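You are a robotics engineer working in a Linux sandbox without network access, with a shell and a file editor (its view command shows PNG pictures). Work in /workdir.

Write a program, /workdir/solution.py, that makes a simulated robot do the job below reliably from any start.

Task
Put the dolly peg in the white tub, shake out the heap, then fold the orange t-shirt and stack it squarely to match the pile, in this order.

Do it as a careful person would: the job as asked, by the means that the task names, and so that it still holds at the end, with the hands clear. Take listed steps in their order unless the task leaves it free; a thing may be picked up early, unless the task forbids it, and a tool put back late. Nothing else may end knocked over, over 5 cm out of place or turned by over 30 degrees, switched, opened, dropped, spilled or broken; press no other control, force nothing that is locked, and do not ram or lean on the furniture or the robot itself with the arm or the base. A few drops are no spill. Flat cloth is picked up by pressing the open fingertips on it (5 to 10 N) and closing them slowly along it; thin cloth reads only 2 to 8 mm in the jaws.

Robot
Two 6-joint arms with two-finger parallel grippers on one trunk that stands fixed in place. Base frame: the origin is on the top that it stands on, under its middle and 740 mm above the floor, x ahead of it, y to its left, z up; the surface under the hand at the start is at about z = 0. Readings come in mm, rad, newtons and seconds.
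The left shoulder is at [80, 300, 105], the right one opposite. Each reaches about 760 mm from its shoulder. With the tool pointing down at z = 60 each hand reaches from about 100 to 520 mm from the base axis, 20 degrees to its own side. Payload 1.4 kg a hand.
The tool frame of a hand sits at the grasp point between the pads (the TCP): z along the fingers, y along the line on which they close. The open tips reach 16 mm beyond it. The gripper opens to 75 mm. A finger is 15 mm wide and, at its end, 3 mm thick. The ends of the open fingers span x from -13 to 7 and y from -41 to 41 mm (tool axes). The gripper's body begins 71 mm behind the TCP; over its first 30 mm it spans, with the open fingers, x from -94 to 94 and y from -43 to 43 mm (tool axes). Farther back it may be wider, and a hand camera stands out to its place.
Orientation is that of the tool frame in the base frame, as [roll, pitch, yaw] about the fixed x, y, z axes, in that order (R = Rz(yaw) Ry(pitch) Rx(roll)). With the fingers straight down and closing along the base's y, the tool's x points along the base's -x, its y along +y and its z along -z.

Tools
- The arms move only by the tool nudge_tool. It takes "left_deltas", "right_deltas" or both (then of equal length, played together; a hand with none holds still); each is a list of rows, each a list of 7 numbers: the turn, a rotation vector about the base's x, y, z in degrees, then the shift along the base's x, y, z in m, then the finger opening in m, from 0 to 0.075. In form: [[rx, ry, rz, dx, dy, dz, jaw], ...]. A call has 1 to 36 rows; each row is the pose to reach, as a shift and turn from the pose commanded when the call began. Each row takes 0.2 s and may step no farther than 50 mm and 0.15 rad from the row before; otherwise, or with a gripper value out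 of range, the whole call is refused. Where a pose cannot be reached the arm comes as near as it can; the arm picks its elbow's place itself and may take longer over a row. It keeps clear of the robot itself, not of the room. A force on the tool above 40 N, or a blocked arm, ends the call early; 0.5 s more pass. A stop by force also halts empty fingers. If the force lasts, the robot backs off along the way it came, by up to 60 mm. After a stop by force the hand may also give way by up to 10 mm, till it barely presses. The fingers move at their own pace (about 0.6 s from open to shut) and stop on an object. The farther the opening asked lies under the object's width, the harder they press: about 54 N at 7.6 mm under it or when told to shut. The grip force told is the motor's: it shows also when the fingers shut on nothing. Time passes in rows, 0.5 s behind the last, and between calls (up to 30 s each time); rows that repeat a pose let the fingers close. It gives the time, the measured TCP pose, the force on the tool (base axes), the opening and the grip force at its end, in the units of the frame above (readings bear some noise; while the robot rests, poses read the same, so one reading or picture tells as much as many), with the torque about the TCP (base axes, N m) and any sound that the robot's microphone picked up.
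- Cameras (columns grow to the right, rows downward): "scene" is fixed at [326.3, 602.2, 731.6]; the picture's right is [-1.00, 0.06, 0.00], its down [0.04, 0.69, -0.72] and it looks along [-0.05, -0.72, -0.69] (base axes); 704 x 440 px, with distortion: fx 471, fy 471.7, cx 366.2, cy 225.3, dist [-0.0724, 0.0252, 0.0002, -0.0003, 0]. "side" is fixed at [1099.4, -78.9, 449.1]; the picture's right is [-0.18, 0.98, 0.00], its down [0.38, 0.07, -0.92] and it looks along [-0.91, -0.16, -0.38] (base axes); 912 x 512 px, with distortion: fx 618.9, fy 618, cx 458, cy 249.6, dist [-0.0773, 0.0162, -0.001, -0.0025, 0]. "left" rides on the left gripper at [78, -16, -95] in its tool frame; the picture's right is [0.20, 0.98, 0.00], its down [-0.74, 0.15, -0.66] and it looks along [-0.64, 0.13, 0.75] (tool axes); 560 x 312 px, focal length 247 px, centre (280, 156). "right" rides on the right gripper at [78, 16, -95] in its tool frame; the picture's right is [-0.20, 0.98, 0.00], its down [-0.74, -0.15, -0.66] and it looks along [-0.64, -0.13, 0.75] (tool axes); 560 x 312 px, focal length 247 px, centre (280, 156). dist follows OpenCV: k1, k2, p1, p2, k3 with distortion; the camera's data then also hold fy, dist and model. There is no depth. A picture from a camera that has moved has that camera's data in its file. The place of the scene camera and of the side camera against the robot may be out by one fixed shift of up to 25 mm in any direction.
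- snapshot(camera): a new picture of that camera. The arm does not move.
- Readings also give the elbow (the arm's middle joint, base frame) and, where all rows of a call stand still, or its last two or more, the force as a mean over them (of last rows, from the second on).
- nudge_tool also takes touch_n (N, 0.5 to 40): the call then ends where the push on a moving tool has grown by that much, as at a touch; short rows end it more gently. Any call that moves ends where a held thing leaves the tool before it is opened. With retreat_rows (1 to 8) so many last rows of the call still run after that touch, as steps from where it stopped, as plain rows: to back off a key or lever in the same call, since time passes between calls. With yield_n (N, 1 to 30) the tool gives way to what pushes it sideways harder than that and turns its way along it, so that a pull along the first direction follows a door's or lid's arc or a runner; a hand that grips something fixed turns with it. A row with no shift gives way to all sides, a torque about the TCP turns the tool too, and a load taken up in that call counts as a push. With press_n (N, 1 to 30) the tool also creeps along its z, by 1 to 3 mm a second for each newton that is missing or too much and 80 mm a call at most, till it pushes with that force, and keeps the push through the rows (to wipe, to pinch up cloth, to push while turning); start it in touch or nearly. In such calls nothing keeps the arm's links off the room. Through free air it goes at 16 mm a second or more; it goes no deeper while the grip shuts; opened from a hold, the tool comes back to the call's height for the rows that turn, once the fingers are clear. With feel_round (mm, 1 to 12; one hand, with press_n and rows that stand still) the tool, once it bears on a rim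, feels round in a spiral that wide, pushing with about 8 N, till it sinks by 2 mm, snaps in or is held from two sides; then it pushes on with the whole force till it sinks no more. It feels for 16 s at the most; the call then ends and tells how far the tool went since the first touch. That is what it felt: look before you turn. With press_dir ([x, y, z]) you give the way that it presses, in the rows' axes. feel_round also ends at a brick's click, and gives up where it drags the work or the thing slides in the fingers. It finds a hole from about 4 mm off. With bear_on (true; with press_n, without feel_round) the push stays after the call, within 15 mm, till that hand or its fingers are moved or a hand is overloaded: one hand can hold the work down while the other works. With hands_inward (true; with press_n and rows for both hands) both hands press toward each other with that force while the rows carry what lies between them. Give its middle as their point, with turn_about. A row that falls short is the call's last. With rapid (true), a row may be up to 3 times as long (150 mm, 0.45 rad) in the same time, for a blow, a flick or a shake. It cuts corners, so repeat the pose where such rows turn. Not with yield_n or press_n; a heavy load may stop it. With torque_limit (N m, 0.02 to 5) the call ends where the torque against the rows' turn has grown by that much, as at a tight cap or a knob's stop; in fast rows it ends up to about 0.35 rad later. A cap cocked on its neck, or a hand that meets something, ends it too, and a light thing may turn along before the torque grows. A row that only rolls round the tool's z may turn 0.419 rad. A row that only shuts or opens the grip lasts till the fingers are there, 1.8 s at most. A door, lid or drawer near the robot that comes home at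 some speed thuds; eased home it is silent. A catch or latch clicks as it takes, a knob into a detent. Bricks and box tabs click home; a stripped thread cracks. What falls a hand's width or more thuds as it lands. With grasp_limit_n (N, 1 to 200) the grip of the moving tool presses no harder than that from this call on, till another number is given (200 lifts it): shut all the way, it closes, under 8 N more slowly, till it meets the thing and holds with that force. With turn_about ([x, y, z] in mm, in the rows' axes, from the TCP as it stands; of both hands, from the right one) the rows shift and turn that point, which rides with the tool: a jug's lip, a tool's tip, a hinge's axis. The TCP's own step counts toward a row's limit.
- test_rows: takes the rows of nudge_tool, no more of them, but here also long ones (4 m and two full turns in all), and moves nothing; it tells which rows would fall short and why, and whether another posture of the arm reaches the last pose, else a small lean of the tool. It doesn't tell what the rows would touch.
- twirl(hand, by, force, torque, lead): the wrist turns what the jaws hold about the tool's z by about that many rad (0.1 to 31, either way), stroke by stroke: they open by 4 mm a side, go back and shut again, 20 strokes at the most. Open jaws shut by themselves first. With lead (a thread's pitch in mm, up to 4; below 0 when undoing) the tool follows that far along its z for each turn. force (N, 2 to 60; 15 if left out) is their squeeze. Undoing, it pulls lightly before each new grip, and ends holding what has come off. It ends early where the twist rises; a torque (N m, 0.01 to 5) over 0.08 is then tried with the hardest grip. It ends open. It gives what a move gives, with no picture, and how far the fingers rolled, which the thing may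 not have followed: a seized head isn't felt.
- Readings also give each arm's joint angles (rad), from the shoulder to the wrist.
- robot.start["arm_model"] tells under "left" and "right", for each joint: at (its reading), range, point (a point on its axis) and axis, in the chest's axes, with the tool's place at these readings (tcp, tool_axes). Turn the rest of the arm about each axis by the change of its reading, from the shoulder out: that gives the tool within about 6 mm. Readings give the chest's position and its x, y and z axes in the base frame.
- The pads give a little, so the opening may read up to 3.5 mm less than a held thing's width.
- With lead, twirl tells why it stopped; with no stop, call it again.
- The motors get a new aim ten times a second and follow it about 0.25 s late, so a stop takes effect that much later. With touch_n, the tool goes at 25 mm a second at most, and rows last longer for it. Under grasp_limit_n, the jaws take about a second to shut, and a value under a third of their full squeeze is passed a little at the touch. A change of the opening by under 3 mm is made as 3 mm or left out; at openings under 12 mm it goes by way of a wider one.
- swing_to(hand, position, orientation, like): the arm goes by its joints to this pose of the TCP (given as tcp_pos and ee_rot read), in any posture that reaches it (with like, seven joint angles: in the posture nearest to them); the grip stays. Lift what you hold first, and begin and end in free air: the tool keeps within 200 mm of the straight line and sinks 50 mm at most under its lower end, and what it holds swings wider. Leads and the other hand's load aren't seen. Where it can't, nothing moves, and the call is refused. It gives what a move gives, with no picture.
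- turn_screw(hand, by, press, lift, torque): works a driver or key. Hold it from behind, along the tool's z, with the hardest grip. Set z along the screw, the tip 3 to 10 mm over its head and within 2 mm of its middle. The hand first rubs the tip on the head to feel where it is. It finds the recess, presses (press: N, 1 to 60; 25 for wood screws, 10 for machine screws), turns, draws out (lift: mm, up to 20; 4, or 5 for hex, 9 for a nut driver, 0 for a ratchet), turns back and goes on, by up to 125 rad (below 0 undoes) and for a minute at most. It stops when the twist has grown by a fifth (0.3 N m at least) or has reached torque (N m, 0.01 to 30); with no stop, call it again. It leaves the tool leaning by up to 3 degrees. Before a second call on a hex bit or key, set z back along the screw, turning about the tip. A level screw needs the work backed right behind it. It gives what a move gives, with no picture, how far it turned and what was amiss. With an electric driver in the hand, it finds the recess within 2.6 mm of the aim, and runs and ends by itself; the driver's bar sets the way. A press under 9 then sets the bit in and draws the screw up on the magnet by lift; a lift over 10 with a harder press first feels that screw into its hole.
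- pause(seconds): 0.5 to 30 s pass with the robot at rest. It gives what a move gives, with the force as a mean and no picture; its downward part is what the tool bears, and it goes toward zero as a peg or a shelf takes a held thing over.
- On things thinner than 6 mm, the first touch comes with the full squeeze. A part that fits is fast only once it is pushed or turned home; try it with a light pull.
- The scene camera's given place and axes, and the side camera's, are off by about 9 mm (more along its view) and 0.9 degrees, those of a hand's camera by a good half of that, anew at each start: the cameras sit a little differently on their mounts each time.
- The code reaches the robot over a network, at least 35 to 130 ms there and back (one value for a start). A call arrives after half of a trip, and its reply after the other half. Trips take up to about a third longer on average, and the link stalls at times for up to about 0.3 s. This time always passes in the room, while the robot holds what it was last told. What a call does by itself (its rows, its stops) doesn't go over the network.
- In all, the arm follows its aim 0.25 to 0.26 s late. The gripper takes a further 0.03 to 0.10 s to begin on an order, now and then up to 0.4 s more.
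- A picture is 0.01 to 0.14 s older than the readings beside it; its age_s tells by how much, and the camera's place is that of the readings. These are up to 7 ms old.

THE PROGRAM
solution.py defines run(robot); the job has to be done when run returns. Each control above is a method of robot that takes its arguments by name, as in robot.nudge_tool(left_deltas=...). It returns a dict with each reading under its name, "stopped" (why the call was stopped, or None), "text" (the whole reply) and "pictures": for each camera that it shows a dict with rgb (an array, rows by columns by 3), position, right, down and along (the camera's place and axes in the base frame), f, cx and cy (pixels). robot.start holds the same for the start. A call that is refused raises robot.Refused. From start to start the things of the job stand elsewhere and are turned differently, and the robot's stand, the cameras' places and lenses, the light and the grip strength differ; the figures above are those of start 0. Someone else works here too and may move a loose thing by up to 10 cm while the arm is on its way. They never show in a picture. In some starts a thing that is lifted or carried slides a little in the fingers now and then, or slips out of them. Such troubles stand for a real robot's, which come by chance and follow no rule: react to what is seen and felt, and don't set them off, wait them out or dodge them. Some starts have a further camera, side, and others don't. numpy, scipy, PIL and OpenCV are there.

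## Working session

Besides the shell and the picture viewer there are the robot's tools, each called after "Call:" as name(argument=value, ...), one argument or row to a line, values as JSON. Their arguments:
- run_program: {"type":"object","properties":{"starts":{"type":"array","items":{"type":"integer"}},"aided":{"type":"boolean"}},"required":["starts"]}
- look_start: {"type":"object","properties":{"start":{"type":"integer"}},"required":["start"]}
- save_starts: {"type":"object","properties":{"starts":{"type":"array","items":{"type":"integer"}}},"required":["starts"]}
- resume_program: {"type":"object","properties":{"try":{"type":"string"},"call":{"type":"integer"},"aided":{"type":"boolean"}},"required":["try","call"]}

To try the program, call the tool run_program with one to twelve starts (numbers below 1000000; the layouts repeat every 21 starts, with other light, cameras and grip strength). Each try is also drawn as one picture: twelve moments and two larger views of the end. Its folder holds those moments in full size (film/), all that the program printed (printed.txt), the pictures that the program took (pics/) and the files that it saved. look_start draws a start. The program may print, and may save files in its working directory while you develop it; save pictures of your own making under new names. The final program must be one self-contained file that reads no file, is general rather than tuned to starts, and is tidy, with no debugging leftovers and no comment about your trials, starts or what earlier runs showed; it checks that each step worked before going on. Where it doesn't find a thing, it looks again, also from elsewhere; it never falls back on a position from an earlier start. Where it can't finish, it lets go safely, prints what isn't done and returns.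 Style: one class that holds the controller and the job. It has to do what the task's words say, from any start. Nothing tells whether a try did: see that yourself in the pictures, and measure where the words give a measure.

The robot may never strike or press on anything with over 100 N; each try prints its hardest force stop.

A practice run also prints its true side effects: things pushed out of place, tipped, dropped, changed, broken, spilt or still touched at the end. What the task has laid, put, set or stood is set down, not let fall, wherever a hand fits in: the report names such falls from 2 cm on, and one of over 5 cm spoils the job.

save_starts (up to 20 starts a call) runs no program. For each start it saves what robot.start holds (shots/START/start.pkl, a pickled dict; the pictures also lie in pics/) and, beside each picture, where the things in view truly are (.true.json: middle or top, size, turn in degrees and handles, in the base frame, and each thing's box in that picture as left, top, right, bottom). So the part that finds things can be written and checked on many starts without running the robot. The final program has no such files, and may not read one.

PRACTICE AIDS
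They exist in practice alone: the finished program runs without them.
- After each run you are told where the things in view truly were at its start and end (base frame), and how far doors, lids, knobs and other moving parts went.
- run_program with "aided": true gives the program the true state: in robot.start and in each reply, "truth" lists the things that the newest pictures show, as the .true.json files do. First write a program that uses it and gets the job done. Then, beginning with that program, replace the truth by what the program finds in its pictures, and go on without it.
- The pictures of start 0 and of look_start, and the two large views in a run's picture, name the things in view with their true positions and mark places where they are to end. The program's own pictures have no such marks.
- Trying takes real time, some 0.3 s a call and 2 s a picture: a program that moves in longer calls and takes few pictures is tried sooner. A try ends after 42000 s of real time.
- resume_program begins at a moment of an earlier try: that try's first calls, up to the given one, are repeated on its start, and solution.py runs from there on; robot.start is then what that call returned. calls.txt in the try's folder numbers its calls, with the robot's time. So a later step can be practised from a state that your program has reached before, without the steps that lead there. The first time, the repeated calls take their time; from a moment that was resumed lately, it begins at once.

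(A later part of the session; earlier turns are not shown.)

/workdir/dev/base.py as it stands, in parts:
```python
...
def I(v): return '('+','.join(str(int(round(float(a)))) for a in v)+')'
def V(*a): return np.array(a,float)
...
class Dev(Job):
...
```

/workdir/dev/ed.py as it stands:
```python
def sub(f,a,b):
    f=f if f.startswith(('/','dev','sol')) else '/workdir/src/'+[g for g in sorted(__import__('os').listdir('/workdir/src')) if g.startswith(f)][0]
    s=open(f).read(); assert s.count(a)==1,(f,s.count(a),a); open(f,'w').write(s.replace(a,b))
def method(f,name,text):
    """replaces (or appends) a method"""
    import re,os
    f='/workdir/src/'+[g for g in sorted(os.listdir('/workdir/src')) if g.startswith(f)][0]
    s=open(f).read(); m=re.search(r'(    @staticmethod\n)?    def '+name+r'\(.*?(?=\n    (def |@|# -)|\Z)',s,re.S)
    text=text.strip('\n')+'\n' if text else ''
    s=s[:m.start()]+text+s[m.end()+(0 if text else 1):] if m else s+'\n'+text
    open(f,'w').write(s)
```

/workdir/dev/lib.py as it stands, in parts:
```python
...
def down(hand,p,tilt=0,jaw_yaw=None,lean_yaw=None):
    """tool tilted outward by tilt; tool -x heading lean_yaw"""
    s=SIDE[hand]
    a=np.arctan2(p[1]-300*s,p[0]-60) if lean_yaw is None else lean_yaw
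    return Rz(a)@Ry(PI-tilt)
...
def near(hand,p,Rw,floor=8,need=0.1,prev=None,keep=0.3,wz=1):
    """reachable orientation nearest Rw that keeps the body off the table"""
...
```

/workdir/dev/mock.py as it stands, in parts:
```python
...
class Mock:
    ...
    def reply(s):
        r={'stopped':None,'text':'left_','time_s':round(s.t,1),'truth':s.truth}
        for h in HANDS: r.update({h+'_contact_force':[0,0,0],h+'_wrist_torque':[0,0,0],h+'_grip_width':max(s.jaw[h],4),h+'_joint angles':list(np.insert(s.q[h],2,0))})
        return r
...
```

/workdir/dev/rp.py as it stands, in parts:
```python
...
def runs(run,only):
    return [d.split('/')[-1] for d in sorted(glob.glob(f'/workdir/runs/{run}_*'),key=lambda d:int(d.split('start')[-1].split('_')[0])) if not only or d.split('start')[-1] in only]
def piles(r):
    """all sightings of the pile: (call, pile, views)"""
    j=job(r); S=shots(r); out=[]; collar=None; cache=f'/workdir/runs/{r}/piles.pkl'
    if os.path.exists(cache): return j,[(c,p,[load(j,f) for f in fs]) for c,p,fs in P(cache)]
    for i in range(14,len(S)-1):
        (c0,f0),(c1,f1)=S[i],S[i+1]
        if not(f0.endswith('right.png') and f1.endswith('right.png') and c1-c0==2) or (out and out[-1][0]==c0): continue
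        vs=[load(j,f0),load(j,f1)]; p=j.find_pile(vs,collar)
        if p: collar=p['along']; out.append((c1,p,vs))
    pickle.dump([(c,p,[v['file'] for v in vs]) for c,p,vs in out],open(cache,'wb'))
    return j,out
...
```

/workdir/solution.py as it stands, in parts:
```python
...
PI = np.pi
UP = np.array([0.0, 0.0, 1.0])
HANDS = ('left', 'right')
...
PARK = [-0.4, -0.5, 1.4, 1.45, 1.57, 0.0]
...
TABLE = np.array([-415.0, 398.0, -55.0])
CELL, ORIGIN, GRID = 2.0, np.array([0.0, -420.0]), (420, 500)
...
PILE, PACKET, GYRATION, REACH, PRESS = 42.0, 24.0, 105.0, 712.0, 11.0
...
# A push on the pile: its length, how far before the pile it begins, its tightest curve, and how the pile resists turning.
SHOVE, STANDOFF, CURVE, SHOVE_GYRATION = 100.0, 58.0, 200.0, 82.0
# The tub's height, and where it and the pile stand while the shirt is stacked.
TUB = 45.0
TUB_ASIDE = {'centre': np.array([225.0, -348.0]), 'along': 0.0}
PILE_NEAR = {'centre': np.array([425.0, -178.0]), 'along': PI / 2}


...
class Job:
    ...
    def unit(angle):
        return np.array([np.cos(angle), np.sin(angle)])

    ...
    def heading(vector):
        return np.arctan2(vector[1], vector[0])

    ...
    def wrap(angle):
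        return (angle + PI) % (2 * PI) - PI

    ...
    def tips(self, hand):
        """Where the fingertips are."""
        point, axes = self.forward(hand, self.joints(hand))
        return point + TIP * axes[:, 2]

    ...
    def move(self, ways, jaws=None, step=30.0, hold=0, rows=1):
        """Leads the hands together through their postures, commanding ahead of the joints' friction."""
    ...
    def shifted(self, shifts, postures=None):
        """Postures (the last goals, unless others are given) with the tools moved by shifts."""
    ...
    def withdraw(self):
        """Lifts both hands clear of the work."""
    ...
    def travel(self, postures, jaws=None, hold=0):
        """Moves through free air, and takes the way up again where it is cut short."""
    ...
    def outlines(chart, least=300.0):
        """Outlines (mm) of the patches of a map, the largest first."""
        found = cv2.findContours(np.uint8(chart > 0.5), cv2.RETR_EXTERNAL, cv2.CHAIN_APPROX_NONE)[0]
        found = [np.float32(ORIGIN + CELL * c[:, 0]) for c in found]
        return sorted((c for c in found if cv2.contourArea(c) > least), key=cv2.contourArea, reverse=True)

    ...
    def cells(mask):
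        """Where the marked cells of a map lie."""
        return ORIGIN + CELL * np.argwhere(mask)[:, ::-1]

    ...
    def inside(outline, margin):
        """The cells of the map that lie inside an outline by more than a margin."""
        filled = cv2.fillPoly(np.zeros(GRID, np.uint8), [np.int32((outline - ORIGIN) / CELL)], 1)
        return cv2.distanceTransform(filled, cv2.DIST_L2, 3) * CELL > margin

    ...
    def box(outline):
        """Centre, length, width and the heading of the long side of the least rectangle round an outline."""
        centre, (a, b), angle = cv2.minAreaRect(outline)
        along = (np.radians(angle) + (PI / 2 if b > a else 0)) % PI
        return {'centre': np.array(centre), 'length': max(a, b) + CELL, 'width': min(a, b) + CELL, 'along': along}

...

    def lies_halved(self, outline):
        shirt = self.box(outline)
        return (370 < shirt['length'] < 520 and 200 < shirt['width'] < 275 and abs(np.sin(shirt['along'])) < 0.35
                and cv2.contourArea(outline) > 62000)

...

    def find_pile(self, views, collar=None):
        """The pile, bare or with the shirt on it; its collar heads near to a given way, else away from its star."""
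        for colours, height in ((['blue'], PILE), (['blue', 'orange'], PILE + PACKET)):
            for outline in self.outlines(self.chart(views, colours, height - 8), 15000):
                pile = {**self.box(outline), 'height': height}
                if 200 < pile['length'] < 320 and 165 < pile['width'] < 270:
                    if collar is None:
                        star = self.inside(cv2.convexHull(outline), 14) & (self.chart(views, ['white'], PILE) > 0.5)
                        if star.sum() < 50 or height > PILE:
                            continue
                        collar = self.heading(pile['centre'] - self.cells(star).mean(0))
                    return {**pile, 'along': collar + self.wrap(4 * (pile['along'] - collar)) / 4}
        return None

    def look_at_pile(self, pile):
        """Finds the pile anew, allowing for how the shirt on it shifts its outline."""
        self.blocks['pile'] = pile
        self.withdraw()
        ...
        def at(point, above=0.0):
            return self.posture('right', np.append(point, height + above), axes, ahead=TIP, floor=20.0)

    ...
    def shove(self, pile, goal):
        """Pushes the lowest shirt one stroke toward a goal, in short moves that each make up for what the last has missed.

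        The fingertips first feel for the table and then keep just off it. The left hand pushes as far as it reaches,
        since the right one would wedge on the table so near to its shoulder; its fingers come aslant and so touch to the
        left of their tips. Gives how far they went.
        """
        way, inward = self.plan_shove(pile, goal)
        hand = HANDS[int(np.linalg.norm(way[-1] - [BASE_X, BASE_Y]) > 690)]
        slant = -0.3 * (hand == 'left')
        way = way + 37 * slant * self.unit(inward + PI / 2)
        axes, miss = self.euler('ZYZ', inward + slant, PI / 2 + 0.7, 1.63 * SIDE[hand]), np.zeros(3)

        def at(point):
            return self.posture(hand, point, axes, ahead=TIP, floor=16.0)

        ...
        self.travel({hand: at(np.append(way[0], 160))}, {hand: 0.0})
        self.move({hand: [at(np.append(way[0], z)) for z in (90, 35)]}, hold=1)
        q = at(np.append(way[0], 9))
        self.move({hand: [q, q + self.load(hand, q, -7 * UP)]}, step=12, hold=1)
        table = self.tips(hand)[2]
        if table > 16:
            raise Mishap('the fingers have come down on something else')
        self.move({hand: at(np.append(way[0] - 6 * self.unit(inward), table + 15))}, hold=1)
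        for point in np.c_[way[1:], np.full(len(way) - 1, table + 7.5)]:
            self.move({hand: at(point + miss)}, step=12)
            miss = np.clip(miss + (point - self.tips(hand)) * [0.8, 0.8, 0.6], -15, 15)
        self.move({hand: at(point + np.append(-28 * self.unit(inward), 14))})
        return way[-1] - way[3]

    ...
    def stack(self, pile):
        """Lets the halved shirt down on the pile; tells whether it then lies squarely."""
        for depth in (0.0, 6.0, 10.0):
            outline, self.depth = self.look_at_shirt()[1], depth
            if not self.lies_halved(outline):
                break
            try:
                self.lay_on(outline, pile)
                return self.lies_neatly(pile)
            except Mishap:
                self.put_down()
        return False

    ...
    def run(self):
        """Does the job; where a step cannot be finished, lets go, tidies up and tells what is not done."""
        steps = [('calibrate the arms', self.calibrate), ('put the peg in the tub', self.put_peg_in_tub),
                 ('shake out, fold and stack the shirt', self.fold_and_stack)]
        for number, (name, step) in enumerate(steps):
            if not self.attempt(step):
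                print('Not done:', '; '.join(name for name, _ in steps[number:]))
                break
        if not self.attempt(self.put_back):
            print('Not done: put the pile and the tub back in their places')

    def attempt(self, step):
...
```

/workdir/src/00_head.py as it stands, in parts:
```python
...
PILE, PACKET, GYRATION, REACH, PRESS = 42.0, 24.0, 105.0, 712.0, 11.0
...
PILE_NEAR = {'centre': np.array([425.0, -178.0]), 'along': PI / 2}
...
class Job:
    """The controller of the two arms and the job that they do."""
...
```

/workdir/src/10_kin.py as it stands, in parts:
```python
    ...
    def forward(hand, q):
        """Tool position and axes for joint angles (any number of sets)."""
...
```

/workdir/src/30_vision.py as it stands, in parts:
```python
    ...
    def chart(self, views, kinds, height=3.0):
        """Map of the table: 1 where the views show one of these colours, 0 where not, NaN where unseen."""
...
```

View /workdir/view/a.png

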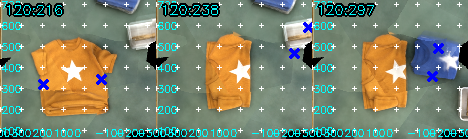

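```bash
cd /workdir; grep -n "def look_down" -A14 src/*; grep -n "def search" -A22 src/*; cat > dev/blue.py <<'E'
"""blue.py RUN..: how much of the pile's top shows beside the packet in the looks during the return"""
import sys; sys.path.insert(0,'/workdir/dev')
from rp import *
for run in sys.argv[1:]:
  for r in runs(run,[]):
    j,out=piles(r); near=[i for i,(c,p,v) in enumerate(out) if p['height']==PILE and np.linalg.norm(p['centre']-PILE_NEAR['centre'])<60]
    if not near: continue
    txt=''
    for c,p,vs in out[near[-1]+1:]:
        b=j.chart(vs,['blue'],PILE)>0.5; a=b.sum()*4
        t=cv2.distanceTransform(np.uint8(b),cv2.DIST_L2,3).max()*4
        txt+=f" {p['centre'][0]:.0f}:{a}/{t:.0f}"
    print(r,txt)
E
python3 dev/blue.py 059 060
```

```text
src/40_peg.py:19:    def look_down(self, spot):
src/40_peg.py-20-        """Views of a spot from the right hand, with the fingers to either side of it."""
src/40_peg.py-21-        self.withdraw()
src/40_peg.py-22-        views = []
src/40_peg.py-23-        for pixel in ((150, 125), (410, 125)):
src/40_peg.py-24-            posture = {'right': self.overlook('right', spot, 330.0, pixel)}
src/40_peg.py-25-            if not views or self.crowding(posture) == 0:
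src/40_peg.py-26-                self.travel(posture, {'right': 0.0}, hold=3)
src/40_peg.py-27-                views.append(self.view('right'))
src/40_peg.py-28-        return views
src/40_peg.py-29-
src/40_peg.py-30-    def search(self, name, find, spot=None):
src/40_peg.py-31-        """Looks for a thing where it was last seen, then over the table, and at last from right above it."""
src/40_peg.py-32-        seen = []
src/40_peg.py-33-        for spot in ([] if spot is None else [spot]) + LOOKOUTS:
src/40_peg.py:30:    def search(self, name, find, spot=None):
src/40_peg.py-31-        """Looks for a thing where it was last seen, then over the table, and at last from right above it."""
src/40_peg.py-32-        seen = []
src/40_peg.py-33-        for spot in ([] if spot is None else [spot]) + LOOKOUTS:
src/40_peg.py-34-            views = self.look_down(spot)
src/40_peg.py-35-            seen += views
src/40_peg.py-36-            thing = find(views)
src/40_peg.py-37-            guess = thing or find(seen)
src/40_peg.py-38-            if guess and (not thing or np.linalg.norm(thing['centre'] - spot) > 45):
src/40_peg.py-39-                views = self.look_down(guess['centre'])
src/40_peg.py-40-                thing = find(views) or thing or find(views + seen)
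src/40_peg.py-41-            if thing:
src/40_peg.py-42-                return thing
src/40_peg.py-43-        raise RuntimeError(f'the {name} was not found')
src/40_peg.py-44-
src/40_peg.py-45-    def across(self, thing, height):
src/40_peg.py-46-        """The right hand's posture at a height over a long thing, to close across it."""
src/40_peg.py-47-        outward = self.heading(thing['centre'] - [BASE_X, -BASE_Y])
src/40_peg.py-48-        heading = thing['along'] + PI * (np.cos(thing['along'] - outward) > 0.25)
src/40_peg.py-49-        return self.posture('right', np.append(thing['centre'], height), self.tool(heading))
src/40_peg.py-50-
src/40_peg.py-51-    def take_peg(self, peg):
src/40_peg.py-52-        """Closes the right hand on the peg; gives the tool's height at the grasp, or None."""
059_start100  450:104/5 450:100/5 530:100/5 617:148/8 699:268/11 788:360/11
059_start101  421:0/0 422:0/0 487:0/0 488:0/0 558:0/0 639:0/0 639:0/0 732:0/0
059_start102  433:0/0 433:0/0 496:0/0 497:0/0 582:0/0 673:0/0 770:12/4
059_start103  440:0/0 441:0/0 512:0/0 591:0/0 672:0/0 762:0/0
059_start104  436:132/9 436:136/9 507:276/11 506:112/8 594:148/8 701:76/8 785:180/9 797:88/4 779:180/11 792:48/4
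059_start105  532:30988/117 621:30588/114 713:31808/120 763:32352/116 815:32168/115 815:31968/118 367:5728/50
059_start106  422:0/0 422:0/0 485:12/4 487:0/0 570:0/0 668:0/0 762:108/8
059_start107  456:312/8 456:248/8 529:208/9 532:40/4 602:168/5 681:312/8 768:696/15
059_start108  427:0/0 428:0/0 521:0/0 589:0/0 663:0/0 740:0/0 823:124/8
059_start109  445:0/0 446:4/4 526:0/0 611:0/0 700:0/0 702:0/0 792:0/0 806:284/9 793:116/5 787:968/17
059_start110  430:0/0 429:0/0 521:0/0 611:0/0 704:64/4 749:176/8 803:324/11
059_start111  434:676/11 434:736/13 535:856/15 612:444/15 694:1276/19 784:1760/25
060_start112  426:0/0 427:132/8 426:0/0 503:0/0 579:12/4 655:0/0 736:52/4
060_start113  441:0/0 442:0/0 441:0/0 531:0/0 614:0/0 697:0/0 782:96/5 784:8/4
060_start114  410:0/0 406:0/0 408:0/0 490:0/0 490:0/0 590:0/0 689:0/0 780:0/0
060_start115  424:4/4 424:4/4 424:20/4 486:8/4 555:4/4 642:0/0 731:0/0
060_start116  429:160/9 429:332/11 429:172/9 506:256/9 507:132/9 584:212/9 670:0/0 718:28/4 767:96/5
060_start117  434:0/0 426:172/5 433:0/0 513:0/0 595:28/4 673:120/4 756:656/9
060_start118  424:0/0 421:0/0 425:0/0 490:4/4 491:0/0 558:0/0 636:0/0 723:0/0 725:0/0
060_start119  422:0/0 420:0/0 420:0/0 504:0/0 590:0/0 687:0/0 775:44/4
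060_start120  423:0/0 421:904/15 424:0/0 493:332/8 490:0/0 577:0/0 669:0/0 721:80/4 778:404/9
060_start125  445:0/0 444:0/0 445:0/0 518:36/4 519:0/0 599:12/4 696:0/0 746:0/0 793:32/5
060_start126  424:12/4 424:0/0 425:16/4 538:0/0 625:0/0 718:116/8 816:352/11
060_start129  436:0/0 432:0/0 436:0/0 518:0/0 601:0/0 677:0/0 701:92/4 718:3064/22 790:3416/21 849:3664/26
```

```bash
cd /workdir; cat src/40_peg* src/60_unfold*; cat dev/mock.py | head -60
```

```text
    # ---- The peg and the tub ----

    def find_peg(self, views):
        """Of the slim wooden things, the one that lies nearest under the camera."""
        pegs = [self.box(outline) for outline in self.outlines(self.chart(views, ['wood'], 9.0))]
        pegs = [peg for peg in pegs if 70 < peg['length'] < 150 and peg['width'] < 34]
        return min(pegs, key=lambda peg: np.linalg.norm(peg['centre'] - self.eye(views[0])[0][:2]), default=None)

    def find_tub(self, views):
        white = cv2.morphologyEx(np.nan_to_num(self.chart(views, ['white'], 24.0)), cv2.MORPH_OPEN, np.ones((3, 3)))
        for outline in self.outlines(white, 3000):
            tub = self.box(outline)
            if 120 < tub['length'] < 190 and 85 < tub['width'] < 145 and cv2.contourArea(cv2.convexHull(outline)) > 11000:
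                self.blocks['tub'] = {**tub, 'height': TUB}
                return tub
        return None

    def look_down(self, spot):
        """Views of a spot from the right hand, with the fingers to either side of it."""
        self.withdraw()
        views = []
        for pixel in ((150, 125), (410, 125)):
            posture = {'right': self.overlook('right', spot, 330.0, pixel)}
            if not views or self.crowding(posture) == 0:
                self.travel(posture, {'right': 0.0}, hold=3)
                views.append(self.view('right'))
        return views

    def search(self, name, find, spot=None):
        """Looks for a thing where it was last seen, then over the table, and at last from right above it."""
        seen = []
        for spot in ([] if spot is None else [spot]) + LOOKOUTS:
            views = self.look_down(spot)
            seen += views
            thing = find(views)
            guess = thing or find(seen)
            if guess and (not thing or np.linalg.norm(thing['centre'] - spot) > 45):
                views = self.look_down(guess['centre'])
                thing = find(views) or thing or find(views + seen)
            if thing:
                return thing
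        raise RuntimeError(f'the {name} was not found')

    def across(self, thing, height):
        """The right hand's posture at a height over a long thing, to close across it."""
        outward = self.heading(thing['centre'] - [BASE_X, -BASE_Y])
        heading = thing['along'] + PI * (np.cos(thing['along'] - outward) > 0.25)
        return self.posture('right', np.append(thing['centre'], height), self.tool(heading))

    def take_peg(self, peg):
        """Closes the right hand on the peg; gives the tool's height at the grasp, or None."""
        self.move({'right': self.across(peg, 150.0)}, {'right': 75.0}, step=90)
        for _ in range(4):
            self.move({'right': self.across(peg, 100.0)}, hold=2)
            seen = self.find_peg([self.view('right')])
            if seen is None or np.linalg.norm(seen['centre'] - peg['centre']) > 120:
                return None
            moved, peg = np.linalg.norm(seen['centre'] - peg['centre']), seen
            if moved < 12:
                break
        self.move({'right': self.across(peg, 70.0)}, {'right': 36.0}, rows=2, hold=1)
        self.settle(['right'])
        self.touch_down({'right': self.across(peg, TIP + 14)}, 22.0)
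        self.move(self.shifted({'right': (self.place('right')[2] + 2 - self.aim('right')[0][2]) * UP}))
        self.send({'right': [self.command['right']] * 3}, {'right': [0.0] * 3}, grasp_limit_n=25)
        height = self.place('right')[2]
        self.rise(['right'], 110.0)
        return height if 8 < self.width('right') < 24 else None

    def put_peg_in_tub(self):
        tub, peg = self.search('tub', self.find_tub), None
        for _ in range(5):
            peg = self.search('peg', self.find_peg, None if peg is None else peg['centre'])
            if np.linalg.norm(peg['centre'] - tub['centre']) < 45:
                self.homes['tub'] = tub
                return
            height = self.take_peg(peg)
            if height is not None:
                tub = self.search('tub', self.find_tub, tub['centre'])
                self.move({'right': self.across(tub, 150.0)}, step=60)
                self.move({'right': self.across(tub, 95.0)})
                self.settle(['right'])
                if self.width('right') > 8:
                    self.touch_down({'right': self.across(tub, height + 18)}, 18.0)
                    self.set_jaws({'right': 30.0})
                    peg = tub
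            self.rise(['right'])
            self.send({'right': [self.command['right']]}, {'right': [0.0]}, grasp_limit_n=200)
            tub = self.search('tub', self.find_tub, tub['centre'])
        raise RuntimeError('the peg did not get into the tub')

    def at_rim(self, tub, reach, height):
        """The right hand's posture with its fingertips at a height, astride the tub's left or far end."""
        end = (tub['along'] + PI / 4) % PI - PI / 4
        return self.posture('right', np.append(tub['centre'] + reach * self.unit(end), height), self.tool(end + PI / 2, 0.3),
                            ahead=TIP)

    def carry_tub(self, goal):
        """Lifts the tub by its rim and sets it down at the pose of a goal."""
        for _ in range(4):
            tub = self.search('tub', self.find_tub, self.blocks['tub']['centre'])
            if np.linalg.norm(tub['centre'] - goal['centre']) < 25 and abs(np.sin(tub['along'] - goal['along'])) < 0.3:
                return
            reach = tub['length'] / 2 - 6
            del self.blocks['tub']
            try:
                self.move({'right': [self.at_rim(tub, reach, z) for z in (140, 70)]}, {'right': 48.0}, step=90, hold=1)
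                self.settle(['right'])
                self.move({'right': self.at_rim(tub, reach, 27)}, step=16, hold=1)
                self.send({'right': [self.command['right']] * 3}, {'right': [0.0] * 3}, grasp_limit_n=18)
                if self.width('right') > 0.4:
                    way = (tub, 62), (goal, 62), (goal, 42)
                    self.move({'right': [self.at_rim(pose, reach, z) for pose, z in way]}, step=24)
                    self.move({'right': self.at_rim(goal, reach, 24)}, step=8, hold=1)
                    tub = {**tub, 'centre': goal['centre'], 'along': goal['along']}
            except Mishap:
                pass
            self.send({'right': [self.command['right']] * 2}, {'right': [30.0] * 2}, grasp_limit_n=200)
            self.withdraw()
            self.blocks['tub'] = {**tub, 'height': TUB}
        raise RuntimeError('the tub could not be moved')

    # ---- Shaking out and spreading ----

    def tip_spot(self, hand, tip, centre):
        out = (tip - centre) / np.linalg.norm(tip - centre)
        return self.spot(tip, out, -16 * out, self.closing(hand, tip, out[::-1] * [-1, 1]))

    def take_tips(self, left, right):
        self.pinch({'left': self.tip_spot('left', left, right), 'right': self.tip_spot('right', right, left)}, 40.0)

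    def take_heap(self, outline, anew):
        """Takes the cloth by its two farthest tips or, anew, by one of them and the tip that stands out between.

        Where they lie close, one is first drawn away.
        """
        hull = cv2.convexHull(outline)[:, 0].astype(float)
        apart = np.linalg.norm(hull[:, None] - hull, axis=-1)
        tips = hull[list(np.unravel_index(apart.argmax(), apart.shape))]
        if anew:
            apex = hull[abs((hull - tips[0]) @ self.unit(self.heading(tips[1] - tips[0]) + PI / 2)).argmax()]
            tips = [apex, max(tips, key=lambda p: np.linalg.norm(p - apex))]
        left, right = sorted(tips, key=lambda p: -p[1] - 0.3 * p[0])
        if np.linalg.norm(left - right) > 350 or anew:
            return self.take_tips(left, right)
        (first, tip), (second, tail) = [('left', left), ('right', right)][::1 if left[1] + right[1] < 0 else -1]
        self.move({second: PARK}, step=90)
        self.pinch({first: self.tip_spot(first, tip, tail)}, 40.0)
        tip = tail + 390 * self.unit(self.heading(DRAW_TO[first] - tail))
        self.carry(self.course([{first: np.append(tip, 50)}]))
        self.move({second: SURVEY[1][second]}, step=90, hold=3)
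        outline = self.cloth([self.view(second)])
        tail = outline[np.linalg.norm(outline - tip, axis=1).argmax()]
        self.pinch({second: self.tip_spot(second, tail, tip)}, 40.0)

    def hang(self, height, span, widest):
        """Holds the cloth up, draws it taut from a span between the hands and shakes it; gives their distance."""
        left, right = (self.fingertips(h) for h in HANDS)
        first, turn = np.linalg.norm((left - right)[:2]), self.wrap(self.heading(left - right) - PI / 2)
        way, axes = [], []
        if max(left[2], right[2]) < 100:
            way, axes = [{h: self.fingertips(h) + 100 * UP for h in HANDS}], [self.axes()]
        for part in np.linspace(0, 1, 2 + int(abs(turn) / 0.5))[1:]:
            x, y, z, wide = (1 - part) * np.r_[(left + right)[:2] / 2, 150, first] + part * np.r_[330, MIDDLE, height, span]
            way.append(self.pair(x, z, wide, y, (1 - part) * turn))
            axes.append(self.facing(0.3, (1 - part) * turn))
        self.carry(self.course(way, axes), step=70)
        span = self.stretch(widest)
        self.shake()
        return span

    def unwind(self, upper, span):
        """Shakes the cloth as it hangs from one hand, so that what is wound round its held edge falls open."""
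        lower = HANDS[upper == 'left']
        below = np.array([350, 30 + SIDE[lower] * 0.28 * span, 490 - 0.75 * span])
        ways = self.course([{upper: np.array([x, 30 + SIDE[upper] * 0.17 * span, z]), lower: below}
                            for x, z in ((385, 490), (315, 400))], self.facing(0.3))
        self.carry({h: way[0] for h, way in ways.items()}, step=70)
        self.carry({h: [low, low, high, high] * 2 for h, (high, low) in ways.items()}, step=140)

    def shake_out(self):
        """Shakes the held cloth and lays it down, drawing it toward the robot; gives how wide it has opened."""
        span = self.hang(425, np.linalg.norm(self.place('left') - self.place('right')), 560.0)
        for hand in HANDS:
            self.unwind(hand, span)
        self.carry(self.course([self.pair(330, 425, span - 10)], self.facing(0.3)), step=70)
        self.shake()
        way = ((530, 320), (510, 250), (390, 120), (265, 20), (215, 5))
        self.carry(self.course([self.pair(x, z, span, 15) for x, z in way], self.facing(0.3)))
        self.release()
        return span

    @staticmethod
    def find_hem(outline):
        """The corners of the hem where it lies flat (left, right, as seen from the neck), or None."""
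        if cv2.contourArea(outline) < 80000:
            return None
        points = outline.astype(float)
        corners = [int(np.linalg.norm(points - c, axis=1).argmin()) for c in cv2.approxPolyDP(outline, 5, True)[:, 0]]
        best, least = None, 1.0
        for first in corners:
            ring = np.roll(points, -first, 0) - points[first]
            for last in (np.array(corners) - first) % len(points):
                width = np.linalg.norm(ring[last])
                if not (270 < width < 345 and 45 < last < len(ring) - 90):
                    continue
                along = ring[last] / width
                inward = np.array([along[1], -along[0]])
                sides = np.array([ring[-45], ring[last + 45] - ring[last]])
                sides /= np.linalg.norm(sides, axis=1)[:, None]
                fault = (abs(ring[:last] @ inward).max() / 28) ** 2 + ((1 - sides @ inward) / 0.3).sum()
                if fault < least:
                    best, least = (points[first], points[first] + ring[last]), fault
        return best

    @staticmethod
    def corners(outline, out):
        """The corners (left, right, looking outward) of the end of an outline to which out leads."""
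        left = out[::-1] * [-1, 1]
        return [outline[(outline @ (out + side * left)).argmax()].astype(float) for side in (1, -1)]

    def face_up(self, views, outline):
        """Whether the star on the shirt's front shows."""
        stars = [self.inside(outline, 30) & (self.chart([view], ['pale'], 5.0) > 0.5) for view in views]
        return max(star.sum() for star in stars) * CELL ** 2 > 700

    def take_hem(self, corners):
        """Takes the hem's corners (left, right, looking outward), with the hands facing each other."""
        left = (corners[0] - corners[1]) / np.linalg.norm(corners[0] - corners[1])
        out, sides = left[::-1] * [1, -1], [(corners[0], left), (corners[1], -left)]
        sides = sides if left @ [0.6, 1] > 0 else sides[::-1]
        axes = self.facing(0.25, self.heading(sides[0][1]) - PI / 2)
        self.pinch({hand: self.spot(tip, side + out, -14 * out - 13 * side, axes[hand])
                    for hand, (tip, side) in zip(HANDS, sides)}, 30.0)

    def spread(self, sideways):
        """Shakes the shirt by its hem and lays it down, drawing it toward the robot or to the right; gives that way.

        Taken up again from the side, the shirt has changed hands and so comes to lie on its other face.
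        """
        span = self.hang(455, 250.0, 360.0)
        if sideways:
            way = ((360, 50, 445, 0.5), (375, 60, 430, 1.0), (380, 85, 390, 1.45), (375, 115, 290, 1.5),
                   (360, 100, 200, 1.5), (350, 20, 105, 1.5), (345, -40, 30, 1.5), (345, -65, 8, 1.5))
        else:
            way = ((515, 85, 455, 0), (622, 85, 425, 0), (608, 85, 370, 0), (480, 75, 245, 0), (340, 60, 115, 0),
                   (230, 48, 30, 0), (182, MIDDLE, 8, 0))
        self.carry(self.course([self.pair(x, z, span, y, turn) for x, y, z, turn in way],
                               [self.facing(0.3, turn) for *_, turn in way]))
        self.release()
        return self.unit(PI + way[-1][3])

    def put_down(self):
        """After a mishap: lays down what the hands still hold, from one hand across the table, and lets go."""
        held = [h for h in HANDS if self.holds(h)]
        try:
            if len(held) == 1 and self.place(held[0])[2] > 130:
                self.move({HANDS[held[0] == 'left']: PARK}, step=90)
                way = ((0, 400), (0, 260), (150, 90), (230, 8))
                self.move(self.course([{held[0]: np.array([370, y, z])} for y, z in way], self.facing(0.3)), step=45)
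            elif held:
                spots = {h: self.tips(h)[:2] for h in held}
                self.move(self.course([{h: np.append(spot, self.level(spot) + 12) for h, spot in spots.items()}]), step=35)
            self.release()
        except Mishap:
            self.set_jaws(dict.fromkeys(HANDS, 45.0))

    def lay_across(self, hand, spot, height=0.0):
        """Lifts the shirt at a spot with one hand and lays it across the table."""
        self.travel({HANDS[hand == 'left']: PARK})
        self.pinch({hand: {'tip': spot, 'offset': 0, 'axes': self.facing(0.1)[hand]}}, 28.0, height)
        self.carry(self.course([{hand: np.append(spot, z)} for z in (200, 430)]))
        self.put_down()

    def flatten(self):
        """Shakes the shirt out and spreads it until it lies flat on its back with the neck far; gives its frame.

        After each miss it grasps deeper, and at last it lays the shirt elsewhere.
        """
        shakes, spreads, misses, anew = 0, 0, 0, False
        while self.state['time_s'] < PATIENCE:
            try:
                views, outline = self.look_at_shirt()
                neck_far = self.drawn is not None and self.drawn[0] < -0.7
                face_down = neck_far and not self.face_up(views, outline)
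                shirt = neck_far and self.measure(views, outline)
                if shirt:
                    return shirt
                hem = self.find_hem(outline) if self.drawn is None else self.corners(outline, self.drawn)
                if spreads < 5 and misses < 2 and hem and 240 < np.linalg.norm(hem[0] - hem[1]) < 350:
                    spreads, self.depth = spreads + 1, 3.0 * (spreads % 3)
                    self.take_hem(hem)
                    self.drawn = None
                    self.drawn = self.spread(face_down)
                elif misses == 4:
                    spots = self.cells(self.inside(outline, 16))
                    spot = spots[np.linalg.norm(spots - [350, 0], axis=1).argmin()]
                    self.lay_across(HANDS[int(spot[1] < 0)], spot)
                else:
                    self.drawn, spreads, self.depth = None, 0, 18.0 * max(misses - 1, 0)
                    self.take_heap(outline, anew)
                    span, shakes = self.shake_out(), shakes + 1
                    anew = not anew and (span > 450 or shakes % 3 == 0)
                misses = 0
            except Mishap:
                misses = (misses + 1) % 5
                anew ^= misses == 0
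                self.put_down()
        raise RuntimeError('the shirt did not come to lie flat')
"""kinematic stand-in for the robot: checks row limits and reach"""
import sys,os,pickle,runpy,json,glob
sys.path.insert(0,'/workdir/dev')
from base import *
class Refused(Exception): pass
class Mock:
    Refused=Refused
    def __init__(s,k,state=None):
        s.start=P(f'/workdir/shots/{k}/start.pkl'); s.t=0; s.state=state
        s.truth=json.load(open(f'/workdir/shots/{k}/pics/000_scene.true.json'))['things']; s.start['truth']=s.truth
        s.q={h:np.delete(np.array(s.start[h+'_joint angles']),2) for h in HANDS}; s.jaw={h:75. for h in HANDS}
        if state:
            d=P(f'/workdir/runs/{state[0]}/st{state[1]:03d}.pkl'); s.q,s.jaw=dict(d['command']),dict(d['jaw']); s.start.update(s.reply())
    def reply(s):
        r={'stopped':None,'text':'left_','time_s':round(s.t,1),'truth':s.truth}
        for h in HANDS: r.update({h+'_contact_force':[0,0,0],h+'_wrist_torque':[0,0,0],h+'_grip_width':max(s.jaw[h],4),h+'_joint angles':list(np.insert(s.q[h],2,0))})
        return r
    def nudge_tool(s,left_deltas=None,right_deltas=None,rapid=False,**kw):
        k=3 if rapid else 1
        for h,rows in (('left',left_deltas),('right',right_deltas)):
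            if rows is None: continue
            assert 1<=len(rows)<=36; a=p0,R0=Job.forward(h,s.q[h])
            for i,w in enumerate(rows):
                b=(p0+1000*np.array(w[3:6]),Rotation.from_rotvec(w[:3],degrees=True).as_matrix()@R0)
                assert np.linalg.norm(a[0]-b[0])<=50*k and Rotation.from_matrix(a[1]@b[1].T).magnitude()<=0.15*k and 0<=w[6]<=0.075,(h,i,w)
                q,m=Job.inverse(h,*b); assert m>-0.16,(h,i,b[0],q); a=b; assert 'rapid' not in kw
                low=min((b[0][2]+b[1][2]@BODY.T).min(),b[0][2]+20)
                if low<3: print('low',h,I(b[0]),round(low),file=sys.stderr)
            s.q[h]=q; s.jaw[h]=1000*rows[-1][6]; n=len(rows)
        s.t+=0.2*n+0.5
        return s.reply()
    def pause(s,seconds): s.t+=seconds; return s.reply()
    def snapshot(s,camera):
        pic=s.start['pictures'].get(camera,s.start['pictures']['left'])
        if s.state and camera in HANDS:
            f=[f for f in sorted(glob.glob(f'/workdir/runs/{s.state[0]}/p*_{camera}.pkl')) if abs(P(f)['reading'][camera]-s.q[camera]).max()<0.08 and int(f.split('/')[-1][1:4])<=s.state[1]]
            if f: pic=P(f[-1])
        return {'pictures':{camera:pic},'truth':s.truth,'stopped':None,'text':''}
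if __name__=='__main__':
    state=(sys.argv[2],int(sys.argv[3])) if len(sys.argv)>3 else None
    for k in sys.argv[1].split(','):
        d=f'/tmp/mock_start{k}'; os.makedirs(d,exist_ok=True); os.chdir(d)
        m=Mock(int(k)%21,state); runpy.run_path('/workdir/solution.py')['run'](m); print('mock ok',k,round(m.t),'s',file=sys.stderr)
```

```bash
cd /workdir; python3 - <<'E'
import sys; sys.path.insert(0,'dev')
from ed import *
sub('80','''        for point in np.c_[way[1:], np.full(len(way) - 1, table + 7.5)]:
            self.move({hand: at(point + miss)}, step=12)
            miss = np.clip(miss + (point - self.tips(hand)) * [0.8, 0.8, 0.6], -15, 15)
        self.move({hand: at(point + np.append(-28 * self.unit(inward), 14))})
''','''        try:
            for point in np.c_[way[1:], np.full(len(way) - 1, table + SKIM[hand])]:
                self.move({hand: at(point + miss)}, step=12)
                miss = np.clip(miss + (point - self.tips(hand)) * [0.8, 0.8, 0.6], -15, 15)
        finally:
            self.move({hand: at(np.append(self.tips(hand)[:2] - 32 * self.unit(inward), table + 22))})
''')
sub('80','''        The fingertips first feel for the table and then keep just off it. The left hand pushes as far as it reaches,
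        since the right one would wedge on the table so near to its shoulder; its fingers come aslant and so touch to the
        left of their tips. Gives how far they went.
''','''        The fingertips first feel for the table, then keep just off it, and always back out from under the upper shirts.
        The left hand pushes as far as it reaches, since the right one would wedge on the table so near to its shoulder;
        its fingers come aslant and so touch to the left of their tips. Gives how far they went.
''')
sub('00','''SHOVE, STANDOFF, CURVE, SHOVE_GYRATION = 100.0, 58.0, 200.0, 82.0
''','''SHOVE, STANDOFF, CURVE, SHOVE_GYRATION = 100.0, 58.0, 200.0, 82.0
# How high over the table the pushing fingertips keep; the load bends those of the right hand down.
SKIM = {'left': 7.5, 'right': 10.5}
# The most blue (mm^2) that shows beside a shirt that covers the pile.
UNCOVERED = 2500.0
''')
sub('80','''                    return {**pile, 'along': collar + self.wrap(4 * (pile['along'] - collar)) / 4}
''','''                    return {**pile, 'along': collar + self.wrap(4 * (pile['along'] - collar)) / 4, 'uncovered': uncovered}
''')
sub('80','''        for colours, height in ((['blue'], PILE),''','''        uncovered = CELL ** 2 * (self.chart(views, ['blue'], PILE) > 0.5).sum()
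        for colours, height in ((['blue'], PILE),''')
method('70','lies_halved','''
    def lies_halved(self, outline, slack=0.0):
        shirt = self.box(outline)
        return (370 - slack < shirt['length'] < 520 + slack and 200 - slack < shirt['width'] < 275 + slack
                and abs(np.sin(shirt['along'])) < 0.35 + slack / 200 and cv2.contourArea(outline) > 62000 - 200 * slack)
''')
sub('90','if not self.lies_halved(outline):','if not self.lies_halved(outline, 10.0):')
sub('90','''        for number, (name, step) in enumerate(steps):
            if not self.attempt(step):
                print('Not done:', '; '.join(name for name, _ in steps[number:]))
                break
        if not self.attempt(self.put_back):
            print('Not done: put the pile and the tub back in their places')
''','''        while steps and self.attempt(steps[0][1]):
            del steps[0]
        undone = [name for name, _ in steps]
        if not self.attempt(self.put_back):
            undone.append('put the pile and the tub back in their places')
        if not steps and self.blocks['pile']['uncovered'] > UNCOVERED:
            undone.append('stack the shirt squarely: it has shifted on the pile')
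        if undone:
            print('Not done:', '; '.join(undone))
''')
E
cat src/*.py > solution.py; python3 -m pyflakes solution.py 2>/dev/null; python3 -c "import ast;ast.parse(open('solution.py').read())"; diff backup/solution_060.py solution.py; awk 'length>128' solution.py | wc -l; grep -n "blocks.pop\|del self.blocks\|blocks\['pile'\] =" solution.py
```

```text
70a71,74
> # How high over the table the pushing fingertips keep; the load bends those of the right hand down.
> SKIM = {'left': 7.5, 'right': 10.5}
> # The most blue (mm^2) that shows beside a shirt that covers the pile.
> UNCOVERED = 2500.0
1164c1168
<     def lies_halved(self, outline):
---
>     def lies_halved(self, outline, slack=0.0):
1166,1167c1170,1171
<         return (370 < shirt['length'] < 520 and 200 < shirt['width'] < 275 and abs(np.sin(shirt['along'])) < 0.35
<                 and cv2.contourArea(outline) > 62000)
---
>         return (370 - slack < shirt['length'] < 520 + slack and 200 - slack < shirt['width'] < 275 + slack
>                 and abs(np.sin(shirt['along'])) < 0.35 + slack / 200 and cv2.contourArea(outline) > 62000 - 200 * slack)
1200a1205
>         uncovered = CELL ** 2 * (self.chart(views, ['blue'], PILE) > 0.5).sum()
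1210c1215
<                     return {**pile, 'along': collar + self.wrap(4 * (pile['along'] - collar)) / 4}
---
>                     return {**pile, 'along': collar + self.wrap(4 * (pile['along'] - collar)) / 4, 'uncovered': uncovered}
1284,1286c1289,1291
<         The fingertips first feel for the table and then keep just off it. The left hand pushes as far as it reaches,
<         since the right one would wedge on the table so near to its shoulder; its fingers come aslant and so touch to the
<         left of their tips. Gives how far they went.
---
>         The fingertips first feel for the table, then keep just off it, and always back out from under the upper shirts.
>         The left hand pushes as far as it reaches, since the right one would wedge on the table so near to its shoulder;
>         its fingers come aslant and so touch to the left of their tips. Gives how far they went.
1307,1310c1312,1317
<         for point in np.c_[way[1:], np.full(len(way) - 1, table + 7.5)]:
<             self.move({hand: at(point + miss)}, step=12)
<             miss = np.clip(miss + (point - self.tips(hand)) * [0.8, 0.8, 0.6], -15, 15)
<         self.move({hand: at(point + np.append(-28 * self.unit(inward), 14))})
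---
>         try:
>             for point in np.c_[way[1:], np.full(len(way) - 1, table + SKIM[hand])]:
>                 self.move({hand: at(point + miss)}, step=12)
>                 miss = np.clip(miss + (point - self.tips(hand)) * [0.8, 0.8, 0.6], -15, 15)
>         finally:
>             self.move({hand: at(np.append(self.tips(hand)[:2] - 32 * self.unit(inward), table + 22))})
1379c1386
<             if not self.lies_halved(outline):
---
>             if not self.lies_halved(outline, 10.0):
1432,1435c1439,1441
<         for number, (name, step) in enumerate(steps):
<             if not self.attempt(step):
<                 print('Not done:', '; '.join(name for name, _ in steps[number:]))
<                 break
---
>         while steps and self.attempt(steps[0][1]):
>             del steps[0]
>         undone = [name for name, _ in steps]
1437c1443,1447
<             print('Not done: put the pile and the tub back in their places')
---
>             undone.append('put the pile and the tub back in their places')
>         if not steps and self.blocks['pile']['uncovered'] > UNCOVERED:
>             undone.append('stack the shirt squarely: it has shifted on the pile')
>         if undone:
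>             print('Not done:', '; '.join(undone))
0
750:            del self.blocks['tub']
1220:        self.blocks['pile'] = pile
1225:        self.blocks['pile'] = {**pile, 'centre': pile['centre'] - [bulge.real, bulge.imag]}
1322:        pile = self.blocks.pop('pile')
```

```bash
cd /workdir; python3 - <<'E'
import sys; sys.path.insert(0,'dev')
from ed import *
method('80','find_pile','''
    def find_pile(self, views, collar=None):
        """The pile, bare or with the shirt on it; its collar heads near to a given way, else away from its star."""
        blue = self.chart(views, ['blue'], PILE) > 0.5
        for colours, height in ((['blue'], PILE), (['blue', 'orange'], PILE + PACKET)):
            for outline in self.outlines(self.chart(views, colours, height - 8), 15000):
                hull = cv2.convexHull(outline)
                pile = {**self.box(outline), 'height': height, 'uncovered': CELL ** 2 * (blue & self.inside(hull, 0)).sum()}
                if 200 < pile['length'] < 320 and 165 < pile['width'] < 270:
                    if collar is None:
                        star = self.inside(hull, 14) & (self.chart(views, ['white'], PILE) > 0.5)
                        if star.sum() < 50 or height > PILE:
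                            continue
                        collar = self.heading(pile['centre'] - self.cells(star).mean(0))
                    return {**pile, 'along': collar + self.wrap(4 * (pile['along'] - collar)) / 4}
        return None
''')
sub('80','''        except Mishap:
            pass
        self.look_at_pile(pile)
''','''        except Mishap:
            pass
        finally:
            self.blocks['pile'] = pile
        self.look_at_pile(pile)
''')
E
cat src/*.py > solution.py; awk 'length>128' solution.py | wc -l; cat > /tmp/b.py <<'E'
import sys; sys.path.insert(0,'/workdir/dev')
from rp import *
for run in ('059','060'):
  for r in runs(run,[]):
    j,out=piles(r); c,p,vs=out[-1]; q=j.find_pile(vs,p['along']); print(r,q['uncovered'],I(q['centre']-p['centre']))
E
python3 /tmp/b.py; cat > /tmp/m.py <<'E'
import sys; sys.path.insert(0,'/workdir/dev')
from mock import *
import os; os.makedirs('/tmp/mock_start3',exist_ok=True); os.chdir('/tmp/mock_start3')
m=Mock(3); j=Dev(m); j.table=np.append(TABLE,0.)
for h in HANDS: j.jaw[h]=0.
j.move(j.shifted(dict.fromkeys(HANDS,120*UP))); j.travel(dict.fromkeys(HANDS,PARK))
j.blocks['tub']={**TUB_ASIDE,'length':150,'width':110,'height':TUB}
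home={'centre':V(812,-163),'along':PI/2+0.5,'width':189,'length':229}
j.load=lambda h,q,f:0*q
for c in ((425,-178),(520,-190),(610,-200),(720,-190)):
    print(j.shove({**home,'centre':V(*c),'along':PI/2},home)); j.withdraw()
E
python3 /tmp/m.py; grep shove /tmp/mock_start3/log.txt | cut -c1-90 | tail -22
```

```text
0
059_start100 360.0 (0,0)
059_start101 0.0 (0,0)
059_start102 12.0 (0,0)
059_start103 0.0 (0,0)
059_start104 28.0 (0,0)
059_start105 0.0 (0,0)
059_start106 76.0 (0,0)
059_start107 696.0 (0,0)
059_start108 116.0 (0,0)
059_start109 968.0 (0,0)
059_start110 292.0 (0,0)
059_start111 1760.0 (0,0)
060_start112 4.0 (0,0)
060_start113 8.0 (0,0)
060_start114 0.0 (0,0)
060_start115 0.0 (0,0)
060_start116 96.0 (0,0)
060_start117 656.0 (0,0)
060_start118 0.0 (0,0)
060_start119 44.0 (0,0)
060_start120 320.0 (0,0)
060_start125 20.0 (0,0)
060_start126 260.0 (0,0)
060_start129 3620.0 (0,0)
[3] travel<shove t=3/0  |r (234,-378,318) e(-10,-1,-6) F(0,0,0) w=4Traceback (most recent call last):
  File "/tmp/m.py", line 11, in <module>
    print(j.shove({**home,'centre':V(*c),'along':PI/2},home)); j.withdraw()
          ~~~~~~~^^^^^^^^^^^^^^^^^^^^^^^^^^^^^^^^^^^^^^^^^^^
  File "job", line 1304, in shove
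  File "job", line 392, in travel
  File "job", line 315, in move
  File "/workdir/dev/base.py", line 37, in send
    finally: s.note(commands); s.store()
                               ~~~~~~~^^
  File "/workdir/dev/base.py", line 33, in store
    d={k:v for k,v in s.__dict__.items() if k not in s.SKIP and k!='SKIP'}; pickle.dump(d,open(f'st{s.n:03d}.pkl','wb'))
                                                                            ~~~~~~~~~~~^^^^^^^^^^^^^^^^^^^^^^^^^^^^^^^^^
_pickle.PicklingError: Can't pickle <function <lambda> at 0x7f349ec409a0>: attribute lookup <lambda> on __main__ failed
```

```bash
cd /workdir; cat > /tmp/m.py <<'E'
import sys; sys.path.insert(0,'/workdir/dev')
from mock import *
import os; os.makedirs('/tmp/mock_start3',exist_ok=True); os.chdir('/tmp/mock_start3')
class M(Mock):
    trip=False
    def nudge_tool(s,**k):
        r=Mock.nudge_tool(s,**k); p=Job.forward('right',s.q['right'])[0]
        if s.trip and p[0]>640 and p[2]<40: s.trip=False; r['stopped']='force'
        return r
    def swing_to(s,**k): return s.reply()
class D(Dev):
    def load(s,h,q,f): return 0*q
    def store(s): pass
m=M(3); j=D(m)
for h in HANDS: j.jaw[h]=0.
j.move(j.shifted(dict.fromkeys(HANDS,120*UP))); j.travel(dict.fromkeys(HANDS,PARK))
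j.blocks['tub']={**TUB_ASIDE,'length':150,'width':110,'height':TUB}
home={'centre':V(812,-163),'along':PI/2+0.5,'width':189,'length':229}
for c in ((425,-178),(520,-190),(610,-200),(720,-190)):
    m.trip=c[0]>700
    try: print(j.shove({**home,'centre':V(*c),'along':PI/2},home))
    except Mishap as e: print('mishap',e)
    j.withdraw(); j.travel({'left':PARK})
E
python3 /tmp/m.py; grep -E "shove<|rise" /tmp/mock_start3/log.txt | cut -c1-80 | tail -42
```

```text
[99.62  4.59]
[99.16  2.34]
[69.79 -3.76]
mishap a move was cut short
[7] shove<<module> t=10/1  |l (271,-183,16) e(-3,-3,4) F(0,0,0) w=4
[8] shove<<module> t=11/1  |l (303,-177,3) e(5,3,-1) F(0,0,0) w=4
[9] shove<<module> t=12/1  |l (312,-181,0) e(2,2,-4) F(0,0,0) w=4
[10] shove<<module> t=13/1  |l (339,-190,7) e(4,-8,-1) F(0,0,0) w=4
[11] shove<<module> t=14/1  |l (361,-175,10) e(2,-1,3) F(0,0,0) w=4
[12] shove<<module> t=15/1  |l (390,-183,3) e(5,-7,-1) F(0,0,0) w=4
[13] shove<<module> t=16/1  |l (413,-178,4) e(5,-7,0) F(0,0,0) w=4
[14] shove<<module> t=17/2  |l (437,-175,4) e(5,-6,-1) F(0,0,0) w=4
[15] shove<<module> t=18/2  |l (401,-165,19) e(-5,7,1) F(0,0,0) w=4
[16] rise<withdraw t=19/2  |l (391,-165,183) e(-3,3,13) F(0,0,0) w=4
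[20] shove<<module> t=27/2  |l (374,-196,25) e(-2,0,-10) F(0,0,0) w=4
[21] shove<<module> t=29/2  |l (373,-196,-1) e(-2,1,-10) F(0,0,0) w=4
[22] shove<<module> t=30/2  |l (365,-190,16) e(-4,7,2) F(0,0,0) w=4
[23] shove<<module> t=31/2  |l (398,-204,6) e(5,-7,-1) F(0,0,0) w=4
[24] shove<<module> t=32/2  |l (408,-192,7) e(2,-1,-1) F(0,0,0) w=4
[25] shove<<module> t=33/3  |l (432,-193,1) e(1,2,-6) F(0,0,0) w=4
[26] shove<<module> t=34/3  |l (458,-195,4) e(1,2,-6) F(0,0,0) w=4
[27] shove<<module> t=35/3  |l (482,-195,6) e(1,2,-7) F(0,0,0) w=4
[28] shove<<module> t=36/3  |l (507,-195,6) e(1,2,-7) F(0,0,0) w=4
[29] shove<<module> t=37/3  |l (537,-201,14) e(5,-4,0) F(0,0,0) w=4
[30] shove<<module> t=38/3  |l (502,-199,32) e(-3,1,10) F(0,0,0) w=4
[31] rise<withdraw t=39/3  |l (494,-193,180) e(0,3,10) F(0,0,0) w=4
[34] shove<<module> t=45/4  |r (463,-209,29) e(-2,-1,-6) F(0,0,0) w=4
[35] shove<<module> t=47/4  |r (462,-209,3) e(-3,-2,-6) F(0,0,0) w=4
[36] shove<<module> t=48/4  |r (451,-212,15) e(-9,-4,-3) F(0,0,0) w=4
[37] shove<<module> t=49/4  |r (490,-204,15) e(6,3,1) F(0,0,0) w=4
[38] shove<<module> t=50/4  |r (500,-207,13) e(5,2,-1) F(0,0,0) w=4
[39] shove<<module> t=50/4  |r (519,-209,9) e(1,0,-5) F(0,0,0) w=4
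[40] shove<<module> t=52/4  |r (546,-209,12) e(1,0,-5) F(0,0,0) w=4
[41] shove<<module> t=53/4  |r (570,-210,13) e(1,0,-6) F(0,0,0) w=4
[42] shove<<module> t=54/5  |r (593,-211,13) e(1,0,-6) F(0,0,0) w=4
[43] shove<<module> t=54/5  |r (560,-212,31) e(-1,0,5) F(0,0,0) w=4
[44] rise<withdraw t=56/5  |r (546,-213,180) e(-3,0,10) F(0,0,0) w=4
[47] shove<<module> t=59/5  |r (574,-224,26) e(-2,-1,-9) F(0,0,0) w=4
[48] shove<<module> t=60/5  |r (573,-224,0) e(-2,-1,-9) F(0,0,0) w=4
[49] shove<<module> t=61/5  |r (564,-226,13) e(-5,-1,-2) F(0,0,0) w=4
[50] shove<<module> t=62/5  |r (594,-224,5) e(1,0,-6) F(0,0,0) w=4
[51] shove<<module> t=63/5  |r (610,-224,8) e(1,0,-6) F(0,0,0) w=4
[52] shove<<module> t=64/6  |r (633,-224,9) e(1,0,-6) F(0,0,0) w=4
[53] shove<<module> t=65/6 force |r (661,-228,10) e(0,0,0) F(0,0,0) w=4
[54] shove<<module> t=66/6  |r (630,-239,28) e(0,-3,6) F(0,0,0) w=4
[55] rise<withdraw t=67/6  |r (616,-242,181) e(-2,-3,11) F(0,0,0) w=4
```

```bash
cd /workdir; cat src/*.py > solution.py; cp solution.py backup/solution_062.py; python3 -c "import runpy; print(runpy.run_path('solution.py')['run'])"
```

```text
<function run at 0x7ffbca694540>
```

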